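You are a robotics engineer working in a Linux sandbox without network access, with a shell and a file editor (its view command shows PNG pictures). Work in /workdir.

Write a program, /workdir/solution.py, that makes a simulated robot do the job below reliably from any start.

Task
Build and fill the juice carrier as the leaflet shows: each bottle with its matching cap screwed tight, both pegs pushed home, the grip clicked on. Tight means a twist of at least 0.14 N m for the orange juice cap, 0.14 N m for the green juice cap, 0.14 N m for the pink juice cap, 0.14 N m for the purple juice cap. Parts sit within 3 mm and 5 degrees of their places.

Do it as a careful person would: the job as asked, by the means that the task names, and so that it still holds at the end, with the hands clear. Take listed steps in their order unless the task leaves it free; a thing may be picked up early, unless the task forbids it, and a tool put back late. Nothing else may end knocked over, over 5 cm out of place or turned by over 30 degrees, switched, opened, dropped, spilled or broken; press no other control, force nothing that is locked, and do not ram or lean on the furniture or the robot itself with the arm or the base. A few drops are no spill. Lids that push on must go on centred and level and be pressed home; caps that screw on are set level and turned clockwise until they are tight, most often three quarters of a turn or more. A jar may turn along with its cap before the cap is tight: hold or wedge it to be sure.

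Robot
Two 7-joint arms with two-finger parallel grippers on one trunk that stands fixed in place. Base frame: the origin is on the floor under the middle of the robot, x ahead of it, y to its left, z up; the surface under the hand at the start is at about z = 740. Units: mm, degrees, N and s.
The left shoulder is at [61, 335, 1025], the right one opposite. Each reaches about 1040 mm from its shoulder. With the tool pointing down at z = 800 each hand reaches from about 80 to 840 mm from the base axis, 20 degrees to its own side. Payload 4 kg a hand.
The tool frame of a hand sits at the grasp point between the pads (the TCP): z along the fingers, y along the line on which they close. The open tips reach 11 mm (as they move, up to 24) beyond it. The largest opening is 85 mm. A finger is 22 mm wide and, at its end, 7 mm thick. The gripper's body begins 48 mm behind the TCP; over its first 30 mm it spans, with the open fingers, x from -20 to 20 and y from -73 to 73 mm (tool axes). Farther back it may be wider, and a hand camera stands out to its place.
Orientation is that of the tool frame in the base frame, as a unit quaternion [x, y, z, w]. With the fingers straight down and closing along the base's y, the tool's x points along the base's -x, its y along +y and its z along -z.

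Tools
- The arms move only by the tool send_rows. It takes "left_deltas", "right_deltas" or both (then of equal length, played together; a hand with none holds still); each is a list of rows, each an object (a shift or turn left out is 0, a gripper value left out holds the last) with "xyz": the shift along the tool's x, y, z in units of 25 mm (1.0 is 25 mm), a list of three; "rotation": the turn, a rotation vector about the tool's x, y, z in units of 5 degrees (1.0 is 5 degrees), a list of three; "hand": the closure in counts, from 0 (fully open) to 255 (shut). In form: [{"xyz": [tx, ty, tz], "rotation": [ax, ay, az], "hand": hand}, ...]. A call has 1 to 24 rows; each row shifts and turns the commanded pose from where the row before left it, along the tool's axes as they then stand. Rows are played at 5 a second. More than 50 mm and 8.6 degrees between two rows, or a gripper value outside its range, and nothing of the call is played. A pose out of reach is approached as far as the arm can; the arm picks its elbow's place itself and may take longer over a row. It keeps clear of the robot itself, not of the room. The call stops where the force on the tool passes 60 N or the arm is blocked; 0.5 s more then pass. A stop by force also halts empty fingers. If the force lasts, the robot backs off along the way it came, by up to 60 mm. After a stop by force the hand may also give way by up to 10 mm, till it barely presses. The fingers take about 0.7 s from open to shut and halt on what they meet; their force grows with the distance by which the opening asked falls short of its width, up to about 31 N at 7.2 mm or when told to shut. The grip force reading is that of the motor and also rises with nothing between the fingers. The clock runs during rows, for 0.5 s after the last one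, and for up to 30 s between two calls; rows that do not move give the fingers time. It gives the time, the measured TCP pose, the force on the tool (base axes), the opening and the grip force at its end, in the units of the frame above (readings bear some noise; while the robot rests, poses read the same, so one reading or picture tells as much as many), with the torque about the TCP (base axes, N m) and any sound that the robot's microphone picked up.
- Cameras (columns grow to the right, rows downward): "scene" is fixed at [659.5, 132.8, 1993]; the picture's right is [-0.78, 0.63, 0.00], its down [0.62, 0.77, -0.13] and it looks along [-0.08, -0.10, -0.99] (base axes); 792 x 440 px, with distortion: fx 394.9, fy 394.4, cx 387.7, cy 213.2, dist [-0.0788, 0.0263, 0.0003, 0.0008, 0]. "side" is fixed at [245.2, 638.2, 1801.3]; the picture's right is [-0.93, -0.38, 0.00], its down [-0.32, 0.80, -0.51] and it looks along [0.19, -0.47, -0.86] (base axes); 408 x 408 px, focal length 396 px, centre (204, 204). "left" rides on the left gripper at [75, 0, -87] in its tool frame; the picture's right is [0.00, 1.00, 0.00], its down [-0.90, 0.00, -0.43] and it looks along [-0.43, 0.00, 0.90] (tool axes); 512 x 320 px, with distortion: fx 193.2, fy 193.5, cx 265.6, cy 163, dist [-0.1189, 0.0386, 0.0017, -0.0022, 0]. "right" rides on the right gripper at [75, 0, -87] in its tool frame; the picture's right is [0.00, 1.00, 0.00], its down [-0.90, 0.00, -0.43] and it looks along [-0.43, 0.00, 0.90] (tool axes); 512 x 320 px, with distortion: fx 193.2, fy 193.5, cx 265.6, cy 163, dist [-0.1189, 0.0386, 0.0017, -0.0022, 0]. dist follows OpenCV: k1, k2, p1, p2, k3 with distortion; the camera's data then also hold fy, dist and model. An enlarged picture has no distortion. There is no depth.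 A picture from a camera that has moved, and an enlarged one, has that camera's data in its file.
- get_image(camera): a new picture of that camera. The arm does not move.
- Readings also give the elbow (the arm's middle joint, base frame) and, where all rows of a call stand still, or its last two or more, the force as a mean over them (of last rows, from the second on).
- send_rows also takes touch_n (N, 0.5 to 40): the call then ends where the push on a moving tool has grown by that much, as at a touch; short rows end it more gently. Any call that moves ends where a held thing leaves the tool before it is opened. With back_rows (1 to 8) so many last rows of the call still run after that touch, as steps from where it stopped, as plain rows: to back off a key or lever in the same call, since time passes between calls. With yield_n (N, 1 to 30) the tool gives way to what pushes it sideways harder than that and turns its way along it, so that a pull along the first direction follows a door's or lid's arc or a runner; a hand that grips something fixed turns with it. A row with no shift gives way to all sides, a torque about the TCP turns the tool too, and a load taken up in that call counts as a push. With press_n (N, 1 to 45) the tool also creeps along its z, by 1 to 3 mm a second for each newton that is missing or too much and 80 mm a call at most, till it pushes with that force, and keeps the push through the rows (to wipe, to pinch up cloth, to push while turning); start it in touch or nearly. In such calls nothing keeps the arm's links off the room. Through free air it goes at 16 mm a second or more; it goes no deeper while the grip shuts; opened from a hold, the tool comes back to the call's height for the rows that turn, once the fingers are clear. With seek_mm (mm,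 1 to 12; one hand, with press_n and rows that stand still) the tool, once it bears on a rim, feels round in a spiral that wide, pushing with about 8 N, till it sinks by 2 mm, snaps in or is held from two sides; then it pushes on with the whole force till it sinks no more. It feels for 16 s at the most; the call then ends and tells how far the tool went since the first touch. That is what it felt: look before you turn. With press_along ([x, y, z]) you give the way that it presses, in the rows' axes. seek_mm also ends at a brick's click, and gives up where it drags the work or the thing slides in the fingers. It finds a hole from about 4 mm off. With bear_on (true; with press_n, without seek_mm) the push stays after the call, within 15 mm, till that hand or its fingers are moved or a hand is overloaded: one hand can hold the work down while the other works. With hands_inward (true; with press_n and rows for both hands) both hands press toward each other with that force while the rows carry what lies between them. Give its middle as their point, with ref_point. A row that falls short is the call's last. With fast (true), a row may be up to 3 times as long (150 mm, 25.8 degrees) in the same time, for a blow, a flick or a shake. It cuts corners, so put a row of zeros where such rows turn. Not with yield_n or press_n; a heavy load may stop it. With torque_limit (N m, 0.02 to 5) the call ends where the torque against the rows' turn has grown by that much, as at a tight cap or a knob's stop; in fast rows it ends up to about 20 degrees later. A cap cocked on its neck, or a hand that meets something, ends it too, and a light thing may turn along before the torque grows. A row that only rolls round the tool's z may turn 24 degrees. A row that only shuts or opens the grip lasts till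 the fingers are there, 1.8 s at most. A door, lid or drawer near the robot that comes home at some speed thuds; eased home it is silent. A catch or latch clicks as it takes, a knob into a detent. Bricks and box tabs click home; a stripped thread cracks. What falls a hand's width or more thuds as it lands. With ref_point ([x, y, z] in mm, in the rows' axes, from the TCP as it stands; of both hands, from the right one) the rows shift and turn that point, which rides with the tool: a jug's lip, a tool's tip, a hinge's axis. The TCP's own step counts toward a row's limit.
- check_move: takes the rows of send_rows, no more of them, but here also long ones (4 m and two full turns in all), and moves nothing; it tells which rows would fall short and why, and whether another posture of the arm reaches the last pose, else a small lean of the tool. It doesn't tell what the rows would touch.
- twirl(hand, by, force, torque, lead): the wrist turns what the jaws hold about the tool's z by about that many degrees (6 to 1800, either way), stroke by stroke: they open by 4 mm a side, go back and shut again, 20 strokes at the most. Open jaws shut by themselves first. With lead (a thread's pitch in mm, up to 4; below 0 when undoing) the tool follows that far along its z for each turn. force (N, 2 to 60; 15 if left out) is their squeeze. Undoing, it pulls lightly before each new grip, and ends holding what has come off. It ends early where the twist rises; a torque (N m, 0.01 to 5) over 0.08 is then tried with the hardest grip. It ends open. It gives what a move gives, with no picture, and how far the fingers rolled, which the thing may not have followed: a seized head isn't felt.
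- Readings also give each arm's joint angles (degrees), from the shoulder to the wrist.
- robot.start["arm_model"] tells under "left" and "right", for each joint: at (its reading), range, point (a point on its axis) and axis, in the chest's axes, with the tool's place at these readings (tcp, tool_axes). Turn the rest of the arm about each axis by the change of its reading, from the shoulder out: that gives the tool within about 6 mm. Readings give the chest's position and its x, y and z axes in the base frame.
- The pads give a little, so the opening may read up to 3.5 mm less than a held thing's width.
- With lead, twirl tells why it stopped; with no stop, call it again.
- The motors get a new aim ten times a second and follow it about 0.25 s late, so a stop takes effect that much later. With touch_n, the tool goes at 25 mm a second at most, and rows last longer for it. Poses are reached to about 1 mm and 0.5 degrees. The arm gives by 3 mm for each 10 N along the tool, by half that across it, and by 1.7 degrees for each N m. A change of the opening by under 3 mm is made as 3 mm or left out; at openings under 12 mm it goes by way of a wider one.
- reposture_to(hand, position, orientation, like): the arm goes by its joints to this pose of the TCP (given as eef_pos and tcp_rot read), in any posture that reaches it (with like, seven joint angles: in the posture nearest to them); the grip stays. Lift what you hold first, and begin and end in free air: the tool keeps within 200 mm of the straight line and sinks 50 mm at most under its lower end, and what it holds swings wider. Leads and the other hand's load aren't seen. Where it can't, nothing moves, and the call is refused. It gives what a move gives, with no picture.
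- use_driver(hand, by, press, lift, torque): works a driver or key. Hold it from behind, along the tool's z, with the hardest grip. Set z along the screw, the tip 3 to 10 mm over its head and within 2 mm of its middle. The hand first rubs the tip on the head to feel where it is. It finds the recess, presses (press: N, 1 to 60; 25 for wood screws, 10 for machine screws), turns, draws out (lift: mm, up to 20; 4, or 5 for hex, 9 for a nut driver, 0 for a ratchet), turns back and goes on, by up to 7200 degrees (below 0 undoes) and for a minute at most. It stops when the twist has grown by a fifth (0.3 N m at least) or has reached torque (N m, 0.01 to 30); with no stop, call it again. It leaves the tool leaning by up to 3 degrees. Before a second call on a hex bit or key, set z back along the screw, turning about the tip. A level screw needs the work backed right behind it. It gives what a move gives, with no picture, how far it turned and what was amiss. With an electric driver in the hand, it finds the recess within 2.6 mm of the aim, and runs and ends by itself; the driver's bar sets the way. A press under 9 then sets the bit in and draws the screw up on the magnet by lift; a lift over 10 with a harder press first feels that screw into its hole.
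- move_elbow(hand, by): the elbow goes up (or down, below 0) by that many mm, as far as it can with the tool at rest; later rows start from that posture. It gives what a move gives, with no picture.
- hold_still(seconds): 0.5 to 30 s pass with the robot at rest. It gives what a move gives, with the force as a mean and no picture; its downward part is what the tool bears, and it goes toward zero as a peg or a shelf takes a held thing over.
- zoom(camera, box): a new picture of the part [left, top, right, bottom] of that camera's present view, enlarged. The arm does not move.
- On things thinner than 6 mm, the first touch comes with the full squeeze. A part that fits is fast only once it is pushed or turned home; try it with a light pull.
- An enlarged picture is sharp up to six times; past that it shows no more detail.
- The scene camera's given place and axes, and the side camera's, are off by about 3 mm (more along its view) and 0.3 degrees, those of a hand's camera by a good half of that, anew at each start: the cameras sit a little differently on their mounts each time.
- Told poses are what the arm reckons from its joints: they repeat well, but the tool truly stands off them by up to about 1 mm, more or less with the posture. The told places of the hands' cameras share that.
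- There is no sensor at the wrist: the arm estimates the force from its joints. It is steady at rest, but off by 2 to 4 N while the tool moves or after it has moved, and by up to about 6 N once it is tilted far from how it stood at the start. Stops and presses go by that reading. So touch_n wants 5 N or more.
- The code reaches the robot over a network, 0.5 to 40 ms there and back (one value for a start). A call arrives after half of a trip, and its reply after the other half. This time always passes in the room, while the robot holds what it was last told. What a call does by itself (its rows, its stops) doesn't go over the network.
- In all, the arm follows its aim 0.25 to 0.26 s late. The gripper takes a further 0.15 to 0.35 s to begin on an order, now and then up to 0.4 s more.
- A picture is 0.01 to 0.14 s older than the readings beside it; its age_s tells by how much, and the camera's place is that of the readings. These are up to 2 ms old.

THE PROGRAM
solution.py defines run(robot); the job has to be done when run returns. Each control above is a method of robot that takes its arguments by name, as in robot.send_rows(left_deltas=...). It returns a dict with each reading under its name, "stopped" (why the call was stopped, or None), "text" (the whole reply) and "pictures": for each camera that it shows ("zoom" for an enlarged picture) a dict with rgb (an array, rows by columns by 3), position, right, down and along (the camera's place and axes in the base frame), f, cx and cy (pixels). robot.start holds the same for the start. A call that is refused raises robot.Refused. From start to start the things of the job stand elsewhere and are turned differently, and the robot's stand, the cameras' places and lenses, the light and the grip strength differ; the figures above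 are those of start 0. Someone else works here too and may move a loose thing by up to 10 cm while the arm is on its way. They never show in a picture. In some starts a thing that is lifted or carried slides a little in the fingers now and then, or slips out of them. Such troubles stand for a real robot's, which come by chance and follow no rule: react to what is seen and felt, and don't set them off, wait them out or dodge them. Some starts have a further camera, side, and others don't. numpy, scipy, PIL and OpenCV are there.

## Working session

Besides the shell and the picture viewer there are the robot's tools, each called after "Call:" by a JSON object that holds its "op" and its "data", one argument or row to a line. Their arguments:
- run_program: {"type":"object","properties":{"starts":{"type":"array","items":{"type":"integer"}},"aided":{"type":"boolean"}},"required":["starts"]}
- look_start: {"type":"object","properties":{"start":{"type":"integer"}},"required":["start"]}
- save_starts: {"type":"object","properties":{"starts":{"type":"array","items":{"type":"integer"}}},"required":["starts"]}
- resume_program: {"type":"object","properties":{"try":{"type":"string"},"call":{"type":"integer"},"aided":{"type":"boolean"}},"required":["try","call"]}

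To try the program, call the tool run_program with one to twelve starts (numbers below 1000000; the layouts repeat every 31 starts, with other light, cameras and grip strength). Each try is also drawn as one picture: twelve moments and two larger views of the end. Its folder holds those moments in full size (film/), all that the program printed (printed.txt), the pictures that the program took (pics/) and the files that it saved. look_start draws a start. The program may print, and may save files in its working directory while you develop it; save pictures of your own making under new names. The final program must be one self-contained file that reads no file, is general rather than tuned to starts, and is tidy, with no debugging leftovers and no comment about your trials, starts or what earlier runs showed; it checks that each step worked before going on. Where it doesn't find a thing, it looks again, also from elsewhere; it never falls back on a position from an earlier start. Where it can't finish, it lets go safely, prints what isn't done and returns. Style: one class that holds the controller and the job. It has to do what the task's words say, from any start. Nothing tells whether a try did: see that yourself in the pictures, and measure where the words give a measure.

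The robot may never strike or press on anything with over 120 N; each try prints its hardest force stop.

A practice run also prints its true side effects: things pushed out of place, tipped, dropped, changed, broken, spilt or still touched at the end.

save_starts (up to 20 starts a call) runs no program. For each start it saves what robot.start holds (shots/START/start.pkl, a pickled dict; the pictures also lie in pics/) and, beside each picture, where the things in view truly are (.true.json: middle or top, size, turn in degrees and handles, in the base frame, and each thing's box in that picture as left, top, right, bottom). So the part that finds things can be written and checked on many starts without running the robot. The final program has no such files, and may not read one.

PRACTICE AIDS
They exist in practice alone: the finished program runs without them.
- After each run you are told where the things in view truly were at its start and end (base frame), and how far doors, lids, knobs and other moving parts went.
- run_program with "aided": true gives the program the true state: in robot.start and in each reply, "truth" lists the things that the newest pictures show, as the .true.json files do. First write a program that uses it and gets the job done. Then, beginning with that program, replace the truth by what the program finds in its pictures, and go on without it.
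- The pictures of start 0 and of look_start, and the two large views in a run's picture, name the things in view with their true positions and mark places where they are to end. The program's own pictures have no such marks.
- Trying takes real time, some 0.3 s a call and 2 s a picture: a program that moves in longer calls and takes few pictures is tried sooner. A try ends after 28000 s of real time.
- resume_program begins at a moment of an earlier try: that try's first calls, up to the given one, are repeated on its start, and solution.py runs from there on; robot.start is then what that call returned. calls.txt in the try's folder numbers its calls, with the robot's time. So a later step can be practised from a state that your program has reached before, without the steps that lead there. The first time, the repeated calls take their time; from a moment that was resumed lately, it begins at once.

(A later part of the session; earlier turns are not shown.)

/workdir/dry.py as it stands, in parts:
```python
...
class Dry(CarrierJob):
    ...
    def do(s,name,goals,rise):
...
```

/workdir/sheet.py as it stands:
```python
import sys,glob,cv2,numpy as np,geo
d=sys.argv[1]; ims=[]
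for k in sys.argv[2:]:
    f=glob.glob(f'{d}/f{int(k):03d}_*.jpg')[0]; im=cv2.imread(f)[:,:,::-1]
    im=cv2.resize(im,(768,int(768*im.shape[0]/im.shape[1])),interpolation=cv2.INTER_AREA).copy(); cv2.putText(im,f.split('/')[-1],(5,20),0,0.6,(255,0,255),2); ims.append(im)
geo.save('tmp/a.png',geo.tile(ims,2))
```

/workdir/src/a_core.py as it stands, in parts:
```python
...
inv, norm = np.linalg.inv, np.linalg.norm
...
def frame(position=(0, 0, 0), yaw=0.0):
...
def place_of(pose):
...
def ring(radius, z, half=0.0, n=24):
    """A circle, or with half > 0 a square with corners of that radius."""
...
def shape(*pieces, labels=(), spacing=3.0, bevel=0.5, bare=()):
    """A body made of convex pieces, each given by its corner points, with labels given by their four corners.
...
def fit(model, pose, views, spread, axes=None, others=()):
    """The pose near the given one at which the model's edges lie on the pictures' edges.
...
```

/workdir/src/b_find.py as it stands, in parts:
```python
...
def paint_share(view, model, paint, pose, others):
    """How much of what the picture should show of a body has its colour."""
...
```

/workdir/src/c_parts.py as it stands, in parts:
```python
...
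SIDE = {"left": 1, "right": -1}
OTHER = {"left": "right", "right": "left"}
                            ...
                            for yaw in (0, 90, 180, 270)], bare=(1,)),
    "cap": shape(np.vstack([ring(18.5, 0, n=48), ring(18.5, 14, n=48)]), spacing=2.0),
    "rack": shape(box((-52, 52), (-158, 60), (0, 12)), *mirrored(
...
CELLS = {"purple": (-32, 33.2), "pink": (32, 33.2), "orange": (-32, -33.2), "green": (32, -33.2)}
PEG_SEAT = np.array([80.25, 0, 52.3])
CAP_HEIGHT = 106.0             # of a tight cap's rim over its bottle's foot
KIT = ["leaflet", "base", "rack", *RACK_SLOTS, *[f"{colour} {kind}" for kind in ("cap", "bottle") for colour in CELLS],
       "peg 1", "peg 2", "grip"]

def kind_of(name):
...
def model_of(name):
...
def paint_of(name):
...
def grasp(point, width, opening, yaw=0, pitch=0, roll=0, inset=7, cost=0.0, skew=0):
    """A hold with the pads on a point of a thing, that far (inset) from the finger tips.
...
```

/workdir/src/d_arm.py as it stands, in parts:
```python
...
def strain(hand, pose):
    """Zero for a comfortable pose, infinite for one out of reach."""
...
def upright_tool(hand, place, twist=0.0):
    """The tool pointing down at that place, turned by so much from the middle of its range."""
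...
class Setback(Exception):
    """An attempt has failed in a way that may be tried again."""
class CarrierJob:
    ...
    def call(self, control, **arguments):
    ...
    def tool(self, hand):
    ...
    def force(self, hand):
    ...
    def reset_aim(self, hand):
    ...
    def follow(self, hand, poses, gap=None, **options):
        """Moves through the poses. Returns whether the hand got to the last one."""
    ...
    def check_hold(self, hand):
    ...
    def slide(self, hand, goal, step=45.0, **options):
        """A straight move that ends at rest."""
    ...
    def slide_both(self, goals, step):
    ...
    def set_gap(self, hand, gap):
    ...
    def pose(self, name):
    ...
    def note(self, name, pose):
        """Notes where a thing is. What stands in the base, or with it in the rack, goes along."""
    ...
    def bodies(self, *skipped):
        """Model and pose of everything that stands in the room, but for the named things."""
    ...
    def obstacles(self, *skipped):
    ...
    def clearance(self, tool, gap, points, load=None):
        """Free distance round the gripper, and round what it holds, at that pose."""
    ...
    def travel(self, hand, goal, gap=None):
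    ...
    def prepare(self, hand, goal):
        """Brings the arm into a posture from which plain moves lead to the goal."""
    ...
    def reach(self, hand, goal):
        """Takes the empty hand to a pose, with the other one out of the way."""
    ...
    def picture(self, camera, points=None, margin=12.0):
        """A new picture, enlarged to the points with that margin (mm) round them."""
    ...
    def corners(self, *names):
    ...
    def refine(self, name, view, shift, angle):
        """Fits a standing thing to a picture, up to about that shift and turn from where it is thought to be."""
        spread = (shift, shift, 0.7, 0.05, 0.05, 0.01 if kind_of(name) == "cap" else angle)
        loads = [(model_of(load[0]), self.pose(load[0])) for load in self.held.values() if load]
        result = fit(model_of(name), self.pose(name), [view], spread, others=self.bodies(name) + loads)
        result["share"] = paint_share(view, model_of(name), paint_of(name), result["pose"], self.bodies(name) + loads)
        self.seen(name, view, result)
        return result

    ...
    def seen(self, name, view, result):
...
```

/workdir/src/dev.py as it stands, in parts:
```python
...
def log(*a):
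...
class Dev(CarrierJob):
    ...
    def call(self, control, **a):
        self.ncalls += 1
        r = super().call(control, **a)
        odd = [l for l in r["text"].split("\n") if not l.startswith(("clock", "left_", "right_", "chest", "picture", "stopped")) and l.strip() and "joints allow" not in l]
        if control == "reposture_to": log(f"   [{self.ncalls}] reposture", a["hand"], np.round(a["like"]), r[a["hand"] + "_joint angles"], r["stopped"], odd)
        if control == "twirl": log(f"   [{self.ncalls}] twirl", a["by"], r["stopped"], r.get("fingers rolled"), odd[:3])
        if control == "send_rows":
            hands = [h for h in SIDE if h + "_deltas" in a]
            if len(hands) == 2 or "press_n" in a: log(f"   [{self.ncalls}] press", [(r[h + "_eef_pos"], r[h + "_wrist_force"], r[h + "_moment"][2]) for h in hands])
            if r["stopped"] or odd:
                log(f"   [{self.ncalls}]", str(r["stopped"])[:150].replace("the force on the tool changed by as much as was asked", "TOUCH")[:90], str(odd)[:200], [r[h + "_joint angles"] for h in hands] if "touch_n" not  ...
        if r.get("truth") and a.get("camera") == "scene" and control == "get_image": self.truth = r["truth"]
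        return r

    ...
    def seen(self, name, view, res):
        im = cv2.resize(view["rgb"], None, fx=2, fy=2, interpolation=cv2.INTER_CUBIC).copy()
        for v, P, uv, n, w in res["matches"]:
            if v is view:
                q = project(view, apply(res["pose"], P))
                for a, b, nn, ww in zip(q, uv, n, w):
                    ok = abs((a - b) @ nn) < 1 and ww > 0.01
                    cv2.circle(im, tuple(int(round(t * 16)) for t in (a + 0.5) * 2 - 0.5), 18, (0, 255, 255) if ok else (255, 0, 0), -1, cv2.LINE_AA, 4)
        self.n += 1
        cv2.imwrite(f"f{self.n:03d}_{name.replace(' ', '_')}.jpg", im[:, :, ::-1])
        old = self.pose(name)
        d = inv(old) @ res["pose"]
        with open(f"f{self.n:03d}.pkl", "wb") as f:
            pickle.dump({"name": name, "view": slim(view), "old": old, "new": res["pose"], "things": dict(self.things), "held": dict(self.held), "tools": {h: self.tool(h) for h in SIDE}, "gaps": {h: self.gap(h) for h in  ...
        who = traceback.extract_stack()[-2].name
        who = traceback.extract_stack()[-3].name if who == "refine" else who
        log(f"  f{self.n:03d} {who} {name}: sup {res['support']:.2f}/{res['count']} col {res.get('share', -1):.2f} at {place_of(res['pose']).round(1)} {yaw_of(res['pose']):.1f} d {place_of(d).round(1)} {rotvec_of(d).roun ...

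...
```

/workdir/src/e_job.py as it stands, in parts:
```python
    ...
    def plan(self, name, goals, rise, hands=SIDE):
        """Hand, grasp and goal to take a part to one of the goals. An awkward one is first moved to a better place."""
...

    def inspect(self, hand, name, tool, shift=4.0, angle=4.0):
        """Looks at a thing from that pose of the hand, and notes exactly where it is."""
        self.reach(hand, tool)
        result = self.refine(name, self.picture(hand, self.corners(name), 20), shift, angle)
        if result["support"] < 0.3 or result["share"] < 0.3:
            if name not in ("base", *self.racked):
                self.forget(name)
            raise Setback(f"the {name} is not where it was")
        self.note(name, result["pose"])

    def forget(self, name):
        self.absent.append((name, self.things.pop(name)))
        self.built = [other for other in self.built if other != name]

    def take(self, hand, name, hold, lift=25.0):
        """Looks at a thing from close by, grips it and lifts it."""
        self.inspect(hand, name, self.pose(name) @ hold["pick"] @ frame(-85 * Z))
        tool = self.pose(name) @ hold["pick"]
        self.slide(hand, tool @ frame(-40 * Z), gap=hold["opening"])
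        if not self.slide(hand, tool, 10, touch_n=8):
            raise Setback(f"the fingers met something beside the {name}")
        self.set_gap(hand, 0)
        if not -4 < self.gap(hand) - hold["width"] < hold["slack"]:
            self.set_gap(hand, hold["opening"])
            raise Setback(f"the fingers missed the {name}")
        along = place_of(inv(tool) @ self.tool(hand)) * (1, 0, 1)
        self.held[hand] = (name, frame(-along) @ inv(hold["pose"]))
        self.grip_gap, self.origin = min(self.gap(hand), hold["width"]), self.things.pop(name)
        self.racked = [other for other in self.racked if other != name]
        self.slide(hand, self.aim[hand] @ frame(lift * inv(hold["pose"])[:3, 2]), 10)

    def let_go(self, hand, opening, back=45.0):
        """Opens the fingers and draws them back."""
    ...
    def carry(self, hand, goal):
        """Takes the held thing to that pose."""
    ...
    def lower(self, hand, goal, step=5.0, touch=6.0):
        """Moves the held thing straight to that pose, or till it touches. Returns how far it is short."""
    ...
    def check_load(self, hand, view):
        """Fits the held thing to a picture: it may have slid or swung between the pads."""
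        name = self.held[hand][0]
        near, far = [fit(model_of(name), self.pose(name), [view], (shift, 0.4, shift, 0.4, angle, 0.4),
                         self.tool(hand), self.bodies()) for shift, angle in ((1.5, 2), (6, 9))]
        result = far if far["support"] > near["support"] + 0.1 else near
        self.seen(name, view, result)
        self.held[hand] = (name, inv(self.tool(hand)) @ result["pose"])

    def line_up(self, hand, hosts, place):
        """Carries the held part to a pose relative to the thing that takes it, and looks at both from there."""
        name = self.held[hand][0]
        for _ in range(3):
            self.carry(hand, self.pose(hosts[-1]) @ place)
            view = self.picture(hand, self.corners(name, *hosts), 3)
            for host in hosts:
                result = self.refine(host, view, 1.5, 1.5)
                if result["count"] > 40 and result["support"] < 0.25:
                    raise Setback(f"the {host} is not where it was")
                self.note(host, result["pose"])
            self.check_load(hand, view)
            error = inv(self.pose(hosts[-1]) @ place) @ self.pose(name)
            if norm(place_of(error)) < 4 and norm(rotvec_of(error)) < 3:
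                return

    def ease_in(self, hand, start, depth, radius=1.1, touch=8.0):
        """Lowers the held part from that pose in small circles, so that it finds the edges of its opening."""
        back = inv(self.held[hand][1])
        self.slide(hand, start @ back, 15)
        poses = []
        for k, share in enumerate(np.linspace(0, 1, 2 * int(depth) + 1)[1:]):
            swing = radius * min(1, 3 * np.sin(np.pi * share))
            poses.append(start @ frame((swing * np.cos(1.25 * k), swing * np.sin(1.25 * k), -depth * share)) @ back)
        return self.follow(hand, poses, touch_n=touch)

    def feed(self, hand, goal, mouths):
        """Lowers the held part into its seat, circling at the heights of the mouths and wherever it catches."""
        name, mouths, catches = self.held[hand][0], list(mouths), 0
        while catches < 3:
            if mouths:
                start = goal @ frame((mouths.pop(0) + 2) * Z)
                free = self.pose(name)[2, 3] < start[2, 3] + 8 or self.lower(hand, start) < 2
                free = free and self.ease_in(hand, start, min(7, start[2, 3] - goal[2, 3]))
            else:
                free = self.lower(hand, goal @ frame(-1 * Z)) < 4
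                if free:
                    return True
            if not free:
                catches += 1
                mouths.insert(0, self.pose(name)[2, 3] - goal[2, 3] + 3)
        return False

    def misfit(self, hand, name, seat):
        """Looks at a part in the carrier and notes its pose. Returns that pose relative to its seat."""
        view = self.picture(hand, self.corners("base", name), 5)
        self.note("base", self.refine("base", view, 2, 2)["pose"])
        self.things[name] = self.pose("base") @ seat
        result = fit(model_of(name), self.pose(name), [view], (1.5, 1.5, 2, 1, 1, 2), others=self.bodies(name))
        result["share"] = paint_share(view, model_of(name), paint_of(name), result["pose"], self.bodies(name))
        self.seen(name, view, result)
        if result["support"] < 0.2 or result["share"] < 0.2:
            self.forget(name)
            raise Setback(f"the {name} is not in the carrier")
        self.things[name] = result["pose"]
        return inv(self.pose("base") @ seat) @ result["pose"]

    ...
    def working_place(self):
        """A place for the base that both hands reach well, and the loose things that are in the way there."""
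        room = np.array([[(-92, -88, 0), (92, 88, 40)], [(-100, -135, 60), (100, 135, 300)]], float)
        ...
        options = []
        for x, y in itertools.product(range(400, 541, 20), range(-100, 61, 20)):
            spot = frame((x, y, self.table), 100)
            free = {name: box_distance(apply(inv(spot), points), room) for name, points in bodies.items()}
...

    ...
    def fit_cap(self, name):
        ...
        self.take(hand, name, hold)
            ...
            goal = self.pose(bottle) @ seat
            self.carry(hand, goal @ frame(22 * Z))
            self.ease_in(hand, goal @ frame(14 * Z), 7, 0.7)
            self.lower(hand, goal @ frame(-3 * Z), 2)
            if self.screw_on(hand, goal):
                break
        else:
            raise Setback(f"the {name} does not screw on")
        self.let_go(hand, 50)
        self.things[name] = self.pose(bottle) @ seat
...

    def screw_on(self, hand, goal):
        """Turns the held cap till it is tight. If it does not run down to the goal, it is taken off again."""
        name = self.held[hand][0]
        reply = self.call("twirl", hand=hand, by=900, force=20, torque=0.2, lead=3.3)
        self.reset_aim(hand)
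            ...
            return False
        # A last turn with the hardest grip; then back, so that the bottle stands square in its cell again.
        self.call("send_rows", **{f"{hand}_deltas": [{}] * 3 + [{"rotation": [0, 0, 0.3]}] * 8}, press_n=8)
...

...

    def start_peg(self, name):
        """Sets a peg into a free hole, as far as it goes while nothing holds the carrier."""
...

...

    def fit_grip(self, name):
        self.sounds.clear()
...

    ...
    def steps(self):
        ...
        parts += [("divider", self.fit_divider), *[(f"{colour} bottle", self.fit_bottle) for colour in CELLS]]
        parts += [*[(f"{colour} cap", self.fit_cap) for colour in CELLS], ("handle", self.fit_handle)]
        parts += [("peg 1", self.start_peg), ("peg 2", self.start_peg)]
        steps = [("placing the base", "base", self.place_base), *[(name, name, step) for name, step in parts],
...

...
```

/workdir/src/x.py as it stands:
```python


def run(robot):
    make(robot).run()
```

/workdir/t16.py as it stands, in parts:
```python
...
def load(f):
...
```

View /workdir/tmp/a.png

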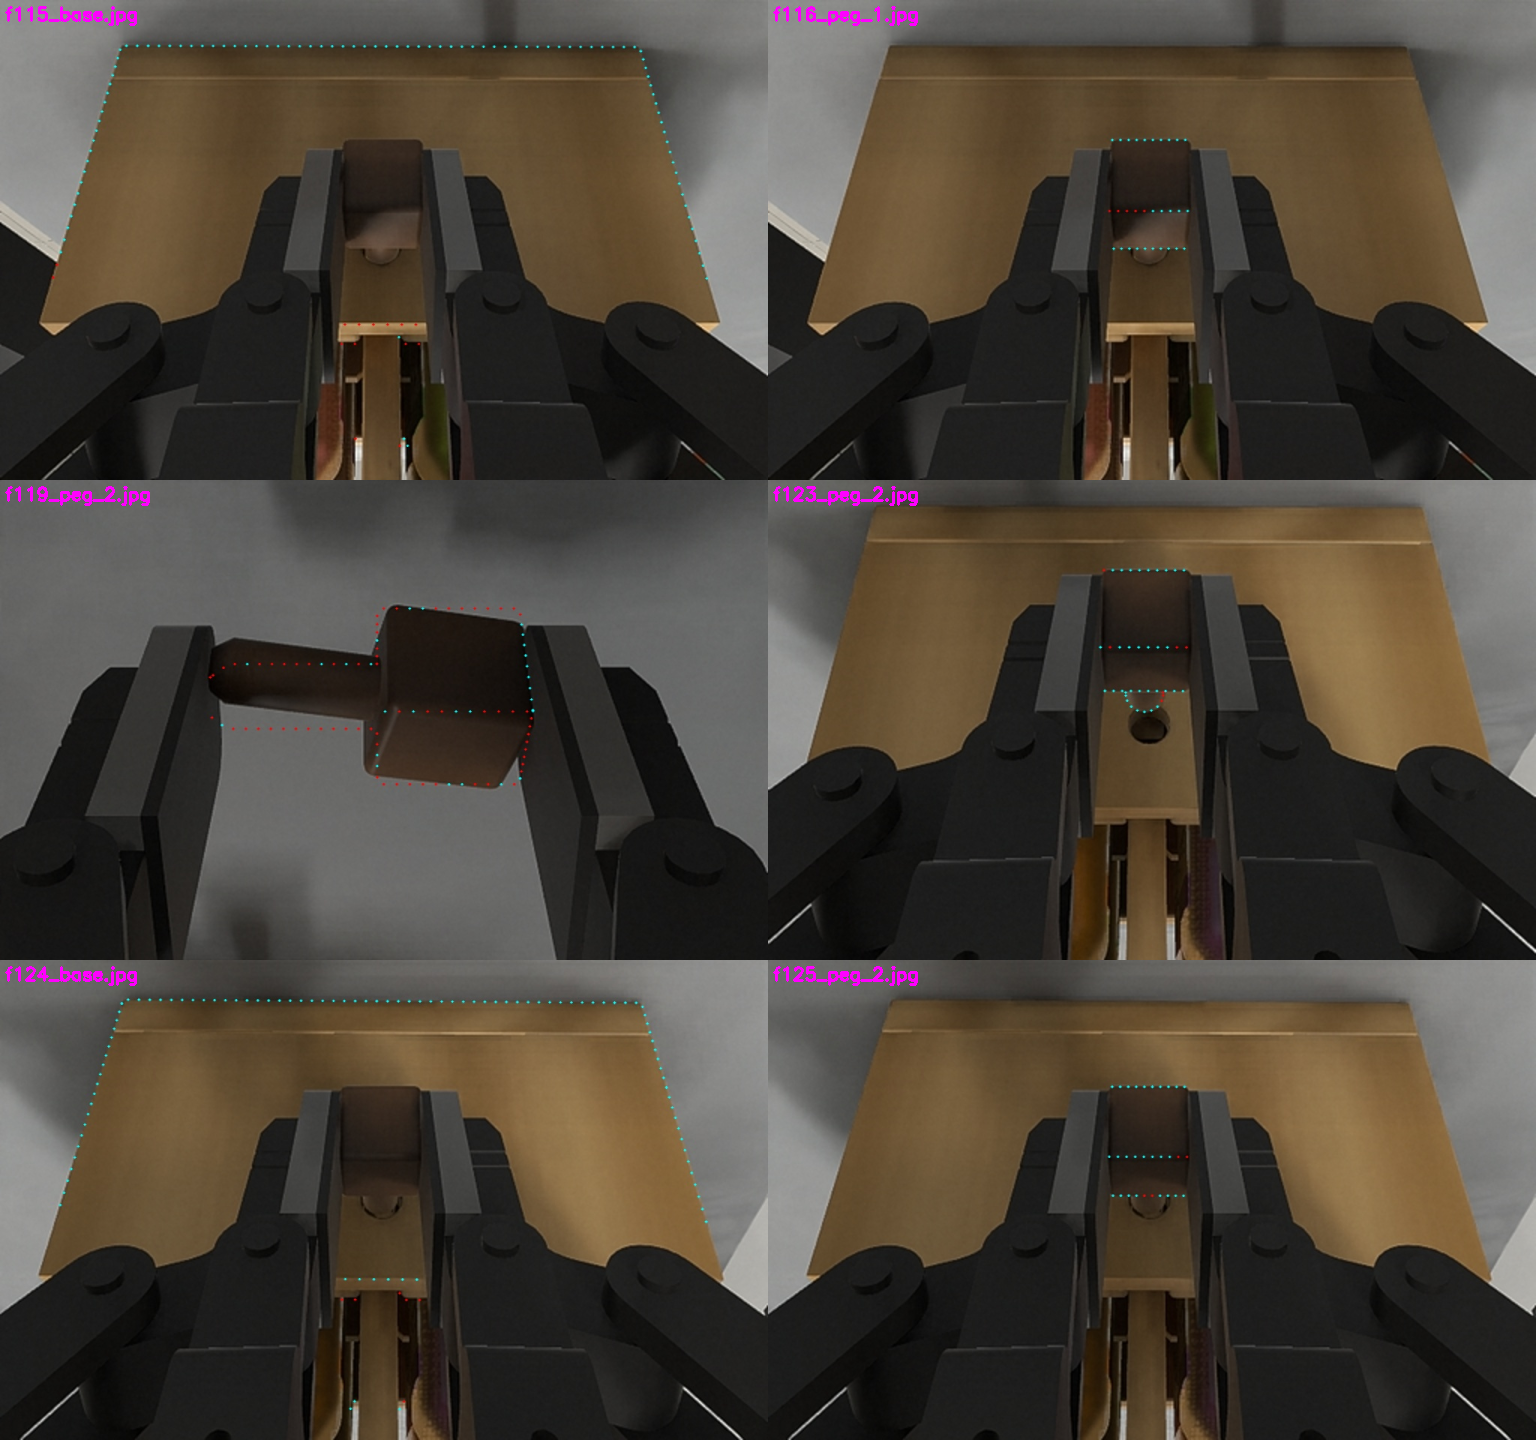

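```bash
cd /workdir && ls runs/031_start1 | tail -32 | tr '\n' ' '; ls runs/031_start1/pics | tail -40 | tr '\n' ' '; ls runs/031_start1/film; grep -n "peg" runs/031_start1/log.txt | grep truth | sed 's/.*\(locking peg.*\)/\1/' | cut -c1-200; grep truth runs/031_start1/log.txt | tail -2 | tr ';' '\n' | grep -E "peg|handle|base"; python3 sheet.py runs/031_start1 127 128 129 131
```

```text
solution.py state_0.0_0.pkl state_1054.2_543.pkl state_108.2_62.pkl state_1105.1_583.pkl state_1107.9_585.pkl state_1126.9_596.pkl state_1128.3_597.pkl state_1157.9_614.pkl state_1159.3_615.pkl state_1191.3_633.pkl state_1192.7_634.pkl state_1251.6_666.pkl state_1252.9_667.pkl state_145.6_86.pkl state_180.4_109.pkl state_214.9_133.pkl state_284.9_168.pkl state_327.9_196.pkl state_369.9_223.pkl state_414.6_250.pkl state_458.3_276.pkl state_545.5_304.pkl state_636.5_332.pkl state_72.0_39.pkl state_726.3_361.pkl state_840.4_409.pkl state_900.6_442.pkl state_959.5_479.pkl state_960.8_480.pkl state_990.8_501.pkl top.pkl 674_left.json 674_left.png 677_left.json 677_left.png 679_zoom.json 679_zoom.png 683_scene.json 683_scene.png 684_zoom.json 684_zoom.png 685_zoom.json 685_zoom.png 686_zoom.json 686_zoom.png 687_zoom.json 687_zoom.png 688_zoom.json 688_zoom.png 689_zoom.json 689_zoom.png 691_left.json 691_left.png 693_left.json 693_left.png 696_left.json 696_left.png 698_left.json 698_left.png 700_left.json 700_left.png 703_right.json 703_right.png 705_right.json 705_right.png 708_right.json 708_right.png 710_right.json 710_right.png 712_zoom.json 712_zoom.png 00_0s.png
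01_46s.png
02_115s.png
03_170s.png
04_262s.png
05_376s.png
06_536s.png
07_643s.png
08_831s.png
09_945s.png
10_1133s.png
11_1262s.png
locking peg+ (571, 401, 748, 0, 0)
locking peg+ (497, 342, 748, -6, 0)
locking peg+ (437, 67, 800, 80, 0); mango juice bottle (449, -54, 811, 78, 0); lime juice bottle (460, 8, 811, -102, 0); guava juice bottle (395, 20, 811, -102, 0); grape juice bottle (384, -43, 811, 
locking peg (495, 200, 748, -12, 0)
locking peg+ (439, 73, 800, 80, 0); mango juice bottle (450, -48, 811, 78, 0); lime juice bottle (461, 14, 811, -103, 0); guava juice bottle (396, 26, 811, -102, 0); grape juice bottle (385, -36, 811,
locking peg+ (453, 65, 800, 75, 2); mango juice bottle (457, -41, 811, 73, 0); lime juice bottle (473, 20, 811, -108, 0); guava juice bottle (408, 37, 811, -107, 0); grape juice bottle (393, -24, 811,
  truth: carrier base (423, -11, 779, 80, 0)
 handle board (423, -11, 844, -100, 0)
 locking peg (407, -98, 800, -101, 1)
 locking peg+ (439, 73, 800, 80, 0)
  truth: carrier base (433, -2, 779, 74, 0)
 handle board (433, -2, 845, -105, 0)
 locking peg (414, -77, 799, -100, 7)
 locking peg+ (453, 65, 800, 75, 2)
```

View /workdir/tmp/a.png

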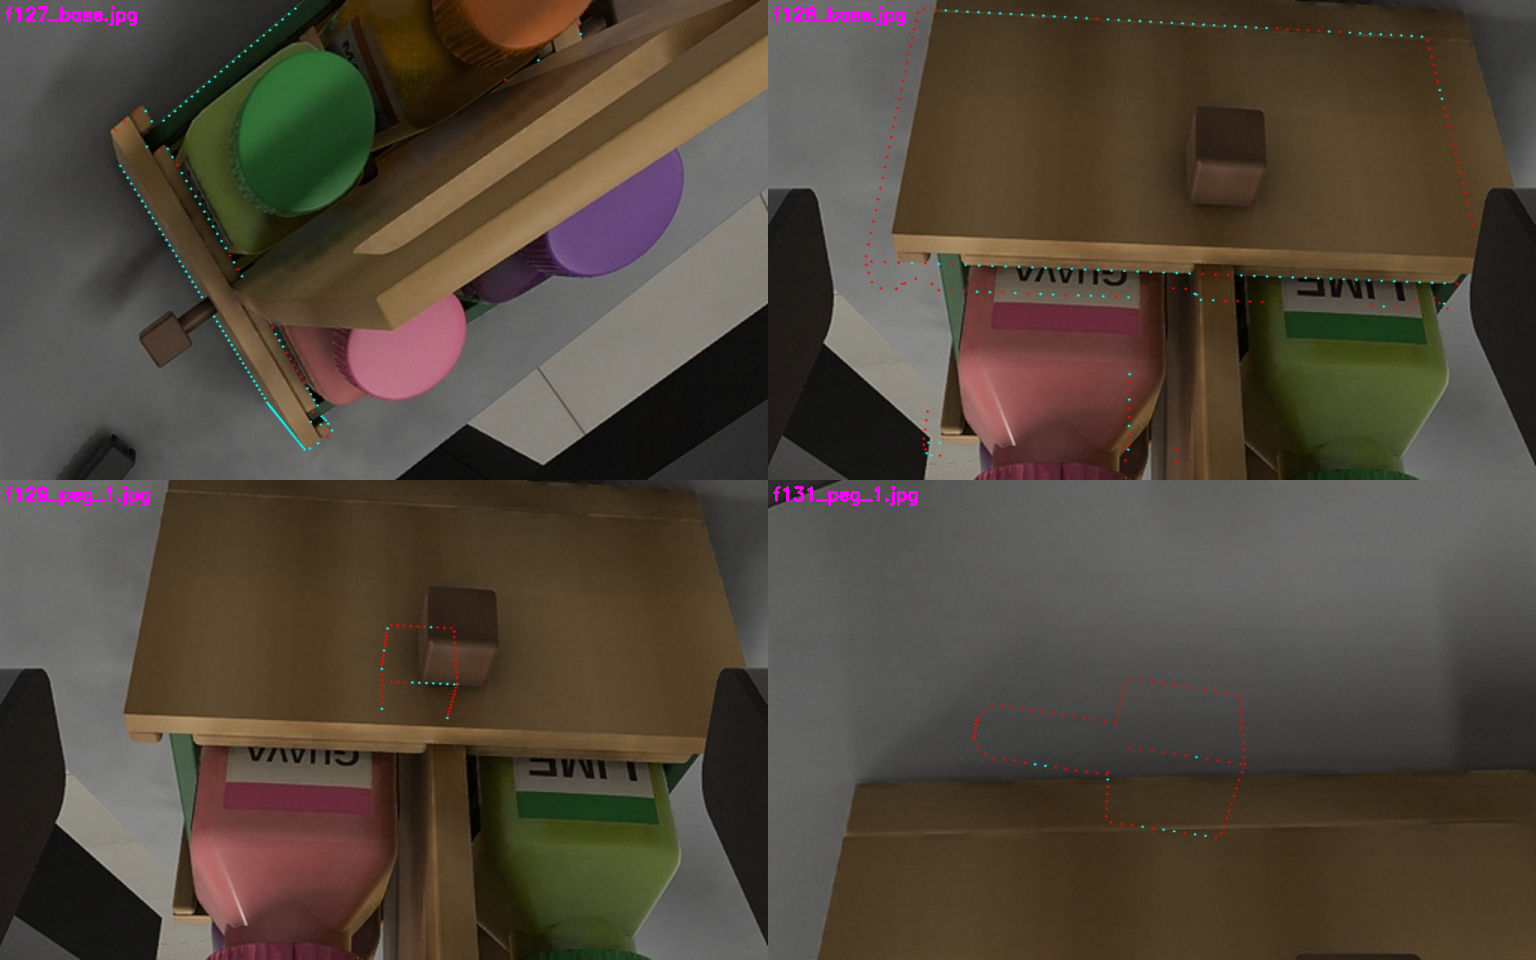

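```bash
cd /workdir && cp -r src tmp/src_ctx4 && python3 - <<'E'
import re
def sub(path, old, new, count=1):
    s=open(path).read()
    assert old in s, (path, old[:60])
    open(path,'w').write(s.replace(old,new,count))
def between(path, a, b, new):
    s=open(path).read()
    i=s.index(a); j=s.index(b,i+1)
    open(path,'w').write(s[:i]+new+s[j:])

sub('src/c_parts.py','"cap": shape(np.vstack([ring(18.5, 0, n=48), ring(18.5, 14, n=48)]), spacing=2.0),',
    '"cap": shape(np.vstack([ring(18.2, 0, n=48), ring(18.2, 14, n=48)]), spacing=2.0, bevel=0.9),')
with open('src/a_core.py','a') as f: f.write('''

def fit_twice(model, pose, view, near, far, axes=None, others=()):
    """The fit with the near spread, unless the one with the far spread is clearly better."""
    near, far = [fit(model, pose, [view], spread, axes, others) for spread in (near, far)]
    return far if far["support"] > near["support"] + 0.12 else near
''')
between('src/d_arm.py','        spread = (shift, shift, 0.7,','        result["share"]','''        near = np.array([shift, shift, 0.7, 0.05, 0.05, 0.01 if kind_of(name) == "cap" else angle])
        loads = [(model_of(load[0]), self.pose(load[0])) for load in self.held.values() if load]
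        result = fit_twice(model_of(name), self.pose(name), view, near, near * (3, 3, 1, 1, 1, 2),
                           others=self.bodies(name) + loads)
''')
between('src/e_job.py','        near, far = [fit(model_of(name), self.pose(name), [view], (shift','        self.seen(name, view, result)','''        result = fit_twice(model_of(name), self.pose(name), view, (0.3, 0.4, 1.2, 0.4, 0.8, 0.4),
                           (4, 0.5, 6, 0.5, 9, 0.5), self.tool(hand) @ frame(16 * Z), self.bodies())
''')
sub('src/e_job.py','self.ease_in(hand, start, min(7, start[2, 3] - goal[2, 3]))','self.ease_in(hand, start, min(7, start[2, 3] - goal[2, 3]), 1 + 0.6 * catches)')
sub('src/e_job.py','def ease_in(self, hand, start, depth, radius=1.1, touch=8.0):','def ease_in(self, hand, start, depth, radius):')
sub('src/e_job.py','return self.follow(hand, poses, touch_n=touch)','return self.follow(hand, poses, touch_n=8)')
between('src/e_job.py','        view = self.picture(hand, self.corners("base", name), 5)','        self.things[name] = result["pose"]\n        return inv','''        view = self.picture(hand, self.corners("base", name), 5)
        self.observe("base", view, 3, 2)
        self.things[name] = self.pose("base") @ seat
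        result = fit_twice(model_of(name), self.pose(name), view, (1.5, 1.5, 1.5, 1, 1, 2), (6, 3, 6, 2, 2, 4),
                           others=self.bodies(name))
        result["share"] = paint_share(view, model_of(name), paint_of(name), result["pose"], self.bodies(name))
        self.seen(name, view, result)
        if result["support"] < 0.25 or result["share"] < 0.12:
            self.forget(name)
            raise Setback(f"the {name} is not in the carrier")
''')
between('src/e_job.py','    def inspect(self, hand','    def forget','''    def observe(self, name, view, shift, angle):
        """Notes exactly where a picture shows a thing."""
        result = self.refine(name, view, shift, angle)
        loose = name not in ("base", *self.racked, *self.built)
        if result["support"] < 0.3 or (loose and result["share"] < 0.25):
            if loose:
                self.forget(name)
            raise Setback(f"the {name} is not where it was")
        self.note(name, result["pose"])

    def inspect(self, hand, name, tool, shift=4.0, angle=4.0):
        """Looks at a thing from that pose of the hand."""
        self.reach(hand, tool)
        self.observe(name, self.picture(hand, self.corners(name), 20), shift, angle)

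''')
between('src/e_job.py','''                result = self.refine(host, view, 1.5, 1.5)''','            self.check_load(hand, view)\n            error','''                self.observe(host, view, 1.5, 1.5)
''')
sub('src/e_job.py','spot = frame((x, y, self.table), 100)','spot = frame((x, y, self.table), 108)')
between('src/e_job.py','''            self.carry(hand, goal @ frame(22 * Z))
            self.ease_in''','        else:\n            raise Setback(f"the {name} does not screw on")','''            self.carry(hand, goal @ frame(22 * Z))
            if self.feed(hand, goal @ frame(4.5 * Z), (7.5,)) and self.screw_on(hand, goal):
                break
            self.slide(hand, frame(20 * Z) @ self.aim[hand], 3)
''')
between('src/e_job.py','        reply = self.call("twirl", hand=hand, by=900','        # A last turn','''        self.lower(hand, goal @ frame(-3 * Z), 2)
        reply = self.twirl(hand, by=900, torque=0.2, lead=3.3)
        if not reply["stopped"] or reply["fingers rolled"] < 150 or self.pose(name)[2, 3] > goal[2, 3] + 5:
            self.twirl(hand, by=-600, lead=-3.3)
            return False
''')
sub('src/e_job.py','    def screw_on(self','''    def twirl(self, hand, **options):
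        reply = self.call("twirl", hand=hand, force=20, **options)
        self.reset_aim(hand)
        self.set_gap(hand, 0)
        self.check_hold(hand)
        return reply

    def screw_on(self''')
between('src/e_job.py','    def start_peg(self','    def fit_grip','''    def wall(self, hand):
        """The base's pose, turned so that its x axis points out of the peg hole on that hand's side."""
        base = self.pose("base")
        return base @ frame(yaw=0 if base[1, 0] * SIDE[hand] > 0 else 180)

    def peg_in(self, hand):
        """The peg that is in the hole on that hand's side."""
        return next((peg for peg in PEGS if peg in self.built and (inv(self.wall(hand)) @ self.pose(peg))[0, 3] > 0), None)

    def stand_by(self, hand, x, gap, distance):
        """Brings the finger tips level with the peg hole, that far from touching at x. Returns the touching pose."""
        touching = self.wall(hand) @ grasp((x, 0, 59.5), gap, gap, 180, -25, inset=0)["pose"] @ frame(11 * X)
        clear, near = [frame(d * self.wall(hand)[:3, 0]) @ touching for d in (distance + 12, distance)]
        self.prepare(hand, clear)
        self.travel(hand, clear @ frame(-60 * Z), gap)
        if not self.slide(hand, clear, 12, touch_n=8):
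            raise Setback("the fingers met something beside the carrier")
        self.slide(hand, near, 6)
        return touching

    def squeeze(self, hand, home):
        """Pushes a peg till the tool is at that pose, while the other hand backs the carrier. Returns how far it is short."""
        other, inward = OTHER[hand], -self.wall(hand)[:3, 0]
        backing = self.stand_by(other, WALL, 44, 3)
        start = dict(self.aim)
        for advance in np.arange(3, 50, 2.5):
            free = self.slide_both({hand: frame(advance * inward) @ start[hand],
                                    other: frame(-advance * inward) @ start[other]}, 4)
            short = place_of(home - self.tool(hand) + self.tool(other) - backing) @ inward
            push = (self.force(other) - self.force(hand)) @ inward / 2
            if not free or short < -6 or push > (40 if 2 < short < 16 else 26):
                break
        self.slide_both({arm: self.tool(arm) for arm in SIDE}, 4)
        self.note("base", frame(place_of(self.tool(other) - backing) @ inward * inward) @ self.pose("base"))
        self.slide(other, frame(12 * inward) @ self.aim[other], 6)
        self.slide(other, self.aim[other] @ frame(-60 * Z), 20)
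        return short

    def fit_peg(self, name):
        """Pushes a peg into a free hole, with the hand on that side."""
        leftmost = max((peg for peg in PEGS if peg in self.things), key=lambda peg: self.pose(peg)[1, 3])
        hand = min(SIDE, key=lambda hand: (self.peg_in(hand) is not None, (hand == "left") != (name == leftmost)))
        seat = inv(self.pose("base")) @ self.wall(hand) @ frame(PEG_SEAT)
        _, hold, _ = self.plan(name, [self.pose("base") @ seat @ frame(10 * X)], 20, [hand])
        self.take(hand, name, hold)
        for _ in range(3):
            self.line_up(hand, ["base"], seat @ frame(32 * X))
            self.slide(hand, self.pose("base") @ seat @ frame(24 * X) @ inv(self.held[hand][1]), 3)
            self.lower(hand, self.pose("base") @ seat @ frame(12 * X), 1.5, 15)
            self.observe("base", self.picture(hand, self.corners(name, "base"), 3), 4, 3)
            if self.squeeze(hand, self.pose("base") @ seat @ inv(self.held[hand][1])) < 15:
                break
            self.slide(hand, frame(15 * self.pose(name)[:3, 0]) @ self.aim[hand], 3)
        else:
            raise Setback(f"the {name} does not go in")
        self.let_go(hand, 30)
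        self.built.append(name)

    def peg_standing_out(self, hand):
        """How far the peg on that hand's side is from home, as seen from straight above."""
        seat = self.wall(hand) @ frame(PEG_SEAT)
        self.reach(hand, upright_tool(hand, place_of(seat) + 180 * Z) @ frame(-75 * X))
        return self.misfit(hand, self.peg_in(hand), inv(self.pose("base")) @ seat)[0, 3]

    def press_pegs(self, name):
        """Looks at both pegs, and pushes with the shut fingers on one that is not home."""
        for hand in SIDE:
            distance = self.peg_standing_out(hand)
            if distance > 1.3:
                self.squeeze(hand, self.stand_by(hand, PEG_SEAT[0] + 8.75, 0, distance + 3))
                self.slide(hand, frame(12 * self.wall(hand)[:3, 0]) @ self.aim[hand], 6)
                self.slide(hand, self.aim[hand] @ frame(-60 * Z), 20)
                if self.peg_standing_out(hand) > 2.2:
                    raise Setback("a peg is not home")

''')
sub('src/e_job.py','''("handle", self.fit_handle)]
        parts += [("peg 1", self.start_peg), ("peg 2", self.start_peg)]''','''("handle", self.fit_handle)]
        parts += [(peg, self.fit_peg) for peg in PEGS]''')
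sub('src/c_parts.py','PEG_SEAT = np.array([80.25, 0, 52.3])','WALL = 71.5                    # from the middle to the outside of a wall with a peg hole\nPEG_SEAT = np.array([80.25, 0, 52.3])\nPEGS = ("peg 1", "peg 2")')
sub('src/c_parts.py','       "peg 1", "peg 2", "grip"]','       *PEGS, "grip"]')
sub('src/dev.py','who = traceback.extract_stack()[-3].name if who == "refine" else who','who = traceback.extract_stack()[-4].name if who == "refine" else who')
sub('src/dev.py','and "joints allow" not in l]','and "joints allow" not in l and "stops so far" not in l]')
sub('src/dev.py','    def take(self','''    def squeeze(self, hand, home):
        r = super().squeeze(hand, home)
        log(f"   [{self.ncalls}] squeeze short {r:.1f}")
        return r

    def take(self''')
E
./build.sh dev.py x.py; cat dry.py
```

```text
ok 1.4
import sys,time
from mos import *
L=pickle.load(open('tmp/layouts_all.pkl','rb'))
class Dry(CarrierJob):
    def __init__(s,lay):
        s.table=TABLE; s.things=dict(lay); s.racked=list(RACK_SLOTS); s.built=[]; s.held={h:None for h in SIDE}; s.log=[]; s.finished=[]; s.scene_error=1
        for b,y in RACK_SLOTS.items(): s.things[b]=lay['rack']@frame((0,y,12))
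        s.mount_error={'left':1}; s.aim={h:np.eye(4) for h in SIDE}
    def survey(s,w): pass
    def calibrate(s,h): pass
    def choose(s,*a,**k):
        r=super().choose(*a,**k); s.last=r; return r
    def relocate(s,name,hand,hold,goal):
        if hand is None: raise Setback('no way to move '+name)
        s.log.append(f"<{name} {hand[0]} {s.last[0]:.0f} {place_of(s.things[name])[:2].round().astype(int).tolist()}>{place_of(goal)[:2].astype(int).tolist()}>"); s.things[name]=goal
    def do(s,name,goals,rise):
        hand,hold,goal=s.plan(name,goals,rise)
        s.log.append(f"{name[:2]}{name.split()[-1][0]}:{hand[0]}{s.last[0]:.0f}"+('L' if is_level(goal@hold['pose']) else ''))
        s.things[name]=goal; s.built.append(name); s.racked=[n for n in s.racked if n!=name]
    def insert(s,name,seats,mouths,aside,hands=SIDE,lift=25): s.do(name,s.seats(name,*seats),mouths[0]+8)
    def inspect(s,hand,name,tool,*a): s.log.append(f"push:{hand[0]}{strain(hand,tool@frame(85*Z)):.0f}"); s.tl=tool
    def slide(s,hand,goal,*a,**k): 
        if k.get('touch_n'): s.tl=goal
        return True
    def tool(s,hand): return s.tl
    def fit_cap(s,name):
        b=name.replace('cap','bottle'); s.do(name,[s.pose(b)@frame(CAP_HEIGHT*Z,y) for y in range(0,360,30)],20)
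        p=s.pose('base'); s.note('base',p@frame(yaw=-4.5))
    def start_peg(s,name):
        s.do(name,s.seats(name,*s.free_seats(name,[frame(yaw=side)@frame(PEG_SEAT+10*X) for side in (0,180)])),20)
    def press_pegs(s,_): pass
    def click_grip(s,_): pass
    def fit_grip(s,name): s.do(name,s.seats(name,frame(183*Z)),30)
if __name__=='__main__':
  for k in ([int(a) for a in sys.argv[1:]] or sorted(L)):
    j=Dry(L[k]); t=time.time()
    for _,name,step in j.steps():
        if name not in j.things: j.log.append('?'+name); continue
        try: step(name)
        except Setback as e: j.log.append(f"!!{e}!!"); del j.things[name]; j.racked=[n for n in j.racked if n!=name]
    print(k,' '.join(j.log),f"{time.time()-t:.0f}s",flush=True)
```

```bash
cd /workdir && grep -E "f102|f113|f122" runs/031_start1/log.txt | cut -c1-200; python3 - <<'E'
s=open('dry.py').read()
i=s.index('    def start_peg'); j=s.index('    def press_pegs')
s=s[:i]+'''    def fit_peg(s,name):
        leftmost = max((peg for peg in PEGS if peg in s.things), key=lambda peg: s.pose(peg)[1, 3])
        hand = min(SIDE, key=lambda hand: (s.peg_in(hand) is not None, (hand == "left") != (name == leftmost)))
        s.do(name,[s.wall(hand)@frame(PEG_SEAT+10*X)],20,[hand])
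        o=OTHER[hand]; b=s.wall(o) @ grasp((WALL, 0, 59.5), 44, 44, 180, -25, inset=0)["pose"] @ frame(11 * X)
        look=upright_tool(hand, place_of(s.wall(hand)@frame(PEG_SEAT)) + 180 * Z) @ frame(-75 * X)
        s.log.append(f"(b{strain(o,b):.0f},{strain(o,frame(15*s.wall(o)[:3,0])@b@frame(-60*Z)):.0f},c{s.clearance(b,44,s.obstacles('base',*s.built)):.0f} l{strain(hand,look):.0f})")
'''+s[j:]
s=s.replace("def do(s,name,goals,rise):\n        hand,hold,goal=s.plan(name,goals,rise)","def do(s,name,goals,rise,hands=SIDE):\n        hand,hold,goal=s.plan(name,goals,rise,hands)").replace("yaw=-4.5","yaw=-5.5")
open('dry.py','w').write(s)
E
(python3 dry.py 0 1 2 3 4 5 6 7 8 9 > tmp/d1.txt 2>&1 & python3 dry.py 10 11 12 13 14 15 16 17 18 > tmp/d2.txt 2>&1; wait); cat tmp/d1.txt tmp/d2.txt | sed -E 's/pl1:.*(ha[a-z]:)/... \1/' | cut -c1-260
```

```text
  f102 line_up base: sup 0.00/0 col 0.00 at [422.7 -10.1 739.5] 80.0 d [-0.  0.  0.] [-0. -0. -0.]
  f113 line_up base: sup 0.90/103 col 0.92 at [422.8 -11.1 739.3] 80.0 d [-0.8  0.3 -0. ] [0.  0.  0.2]
  f122 line_up base: sup 0.93/101 col 0.66 at [421.6 -17.  739.2] 79.7 d [1.4 0.4 0. ] [-0.   0.  -0.1]
0 <orange bottle l 0 [533, 94]>[555, 175]> <base l 0 [422, -170]>[440, 0]> ... hah:l0L pe1:l1 (b0,0,c30 l0) <peg 2 l 0 [521, 269]>[480, 300]> pe2:r2 (b0,0,c30 l0) grg:l0 3s
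1 <base l 0 [598, 33]>[440, -20]> ... hah:l0L <peg 1 l 0 [648, 339]>[580, 400]> pe1:l1 (b0,0,c30 l0) <peg 2 l 1 [428, 109]>[505, 225]> pe2:r1 (b0,0,c30 l0) grg:r0 6s
2 <base l 0 [706, 108]>[400, 0]> ... hah:l0L <peg 1 l 0 [782, 474]>[555, 500]> pe1:l1 (b0,0,c30 l0) pe2:r1 (b0,0,c30 l0) grg:l1 3s
3 <green cap l 0 [417, -37]>[455, -200]> <base l 0 [641, 118]>[420, 60]> pl1:l1 pl2:l4 gr1:l0 gr2:l0 push:l1 did:l1 pub:r0 pib:r0 orb:l0 grb:l0 puc:r0 pic:r0 <orange cap r 0 [734, -75]>[555, -150]> orc:r0 grc:l0 !!there is no way to take the handle!! !!there i
4 <base l 0 [619, 48]>[400, 20]> ... hah:r0L pe1:l1 (b0,0,c30 l0) !!there is no way to take the peg 2!! grg:l0 3s
5 <base l 0 [496, -42]>[460, -40]> ... hah:l0L pe1:l8 (b0,0,c30 l0) !!there is no way to take the peg 2!! grg:l0 3s
6 <base l 0 [519, -15]>[440, 0]> ... hah:l0L !!there is no way to take the peg 1!! pe2:l2 (b0,0,c30 l0) grg:l0 5s
7 <green cap l 0 [437, 34]>[480, 225]> <base l 0 [687, 67]>[440, 0]> ... hah:l0L !!there is no way to take the peg 1!! pe2:l1 (b0,0,c30 l0) grg:l0 3s
8 <base l 0 [509, -52]>[440, -20]> ... hah:l0L !!there is no way to take the peg 1!! pe2:l1 (b0,0,c30 l0) grg:r0 3s
9 <pink cap l 0 [473, 19]>[330, -225]> <orange bottle l 0 [380, 30]>[555, 500]> <base l 0 [599, 108]>[440, 0]> ... hah:l0L <peg 1 l 0 [658, 446]>[580, 475]> pe1:l1 (b0,0,c30 l0) <peg 2 l 0 [488, 311]>[455, 300]> pe2:r2 (b0,0,c30 l0) grg:l0 4s
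10 <orange bottle l 0 [457, -14]>[330, 225]> <base r 0 [758, -129]>[440, 0]> ... hah:l0L pe1:l1 (b0,0,c30 l0) pe2:r4 (b0,0,c30 l0) <grip l 2 [888, 155]>[655, 300]> grg:l0 3s
11 <orange bottle l 0 [555, 30]>[530, 250]> <base l 0 [697, 39]>[400, 40]> ... hah:r1L pe1:l1 (b0,0,c30 l0) <peg 2 l 0 [480, 161]>[505, 275]> pe2:r1 (b0,0,c30 l0) grg:l0 3s
12 <base l 0 [527, 7]>[440, 0]> ... hah:l0L pe1:l6 (b0,0,c30 l0) pe2:r1 (b0,0,c30 l0) grg:l0 2s
13 <purple bottle l 0 [430, -14]>[330, 225]> <base l 0 [602, -43]>[440, 0]> ... hah:l0L <peg 1 l 0 [503, 425]>[555, 450]> pe1:l1 (b0,0,c30 l0) <peg 2 l 1 [802, 364]>[580, 375]> pe2:r4 (b0,0,c30 l0) grg:l5 5s
14 <base l 0 [497, 28]>[440, 20]> ... hah:r0L <peg 1 l 0 [820, 251]>[580, 450]> pe1:l1 (b0,0,c30 l0) <peg 2 l 0 [439, 219]>[480, 400]> pe2:r3 (b0,0,c30 l0) grg:l0 3s
15 <base l 0 [573, 87]>[400, 40]> ... hah:r0L <peg 1 l 0 [668, 434]>[555, 500]> pe1:l1 (b0,0,c30 l0) <peg 2 l 0 [526, 377]>[555, 400]> pe2:r4 (b0,0,c30 l0) grg:l0 3s
16 <base l 0 [648, 142]>[540, 40]> ... hah:l0L pe1:l2 (b0,0,c30 l0) !!there is no way to take the peg 2!! grg:l0 4s
17 <base l 0 [483, 37]>[440, 0]> ... hah:l0L <peg 1 l 0 [726, 396]>[505, 450]> pe1:r4 (b0,0,c30 l0) pe2:l1 (b0,0,c30 l0) grg:l0 3s
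18 <base l 0 [550, 34]>[440, 0]> ... hah:l1L !!there is no way to take the peg 1!! pe2:l1 (b0,0,c30 l0) grg:r0 3s
```

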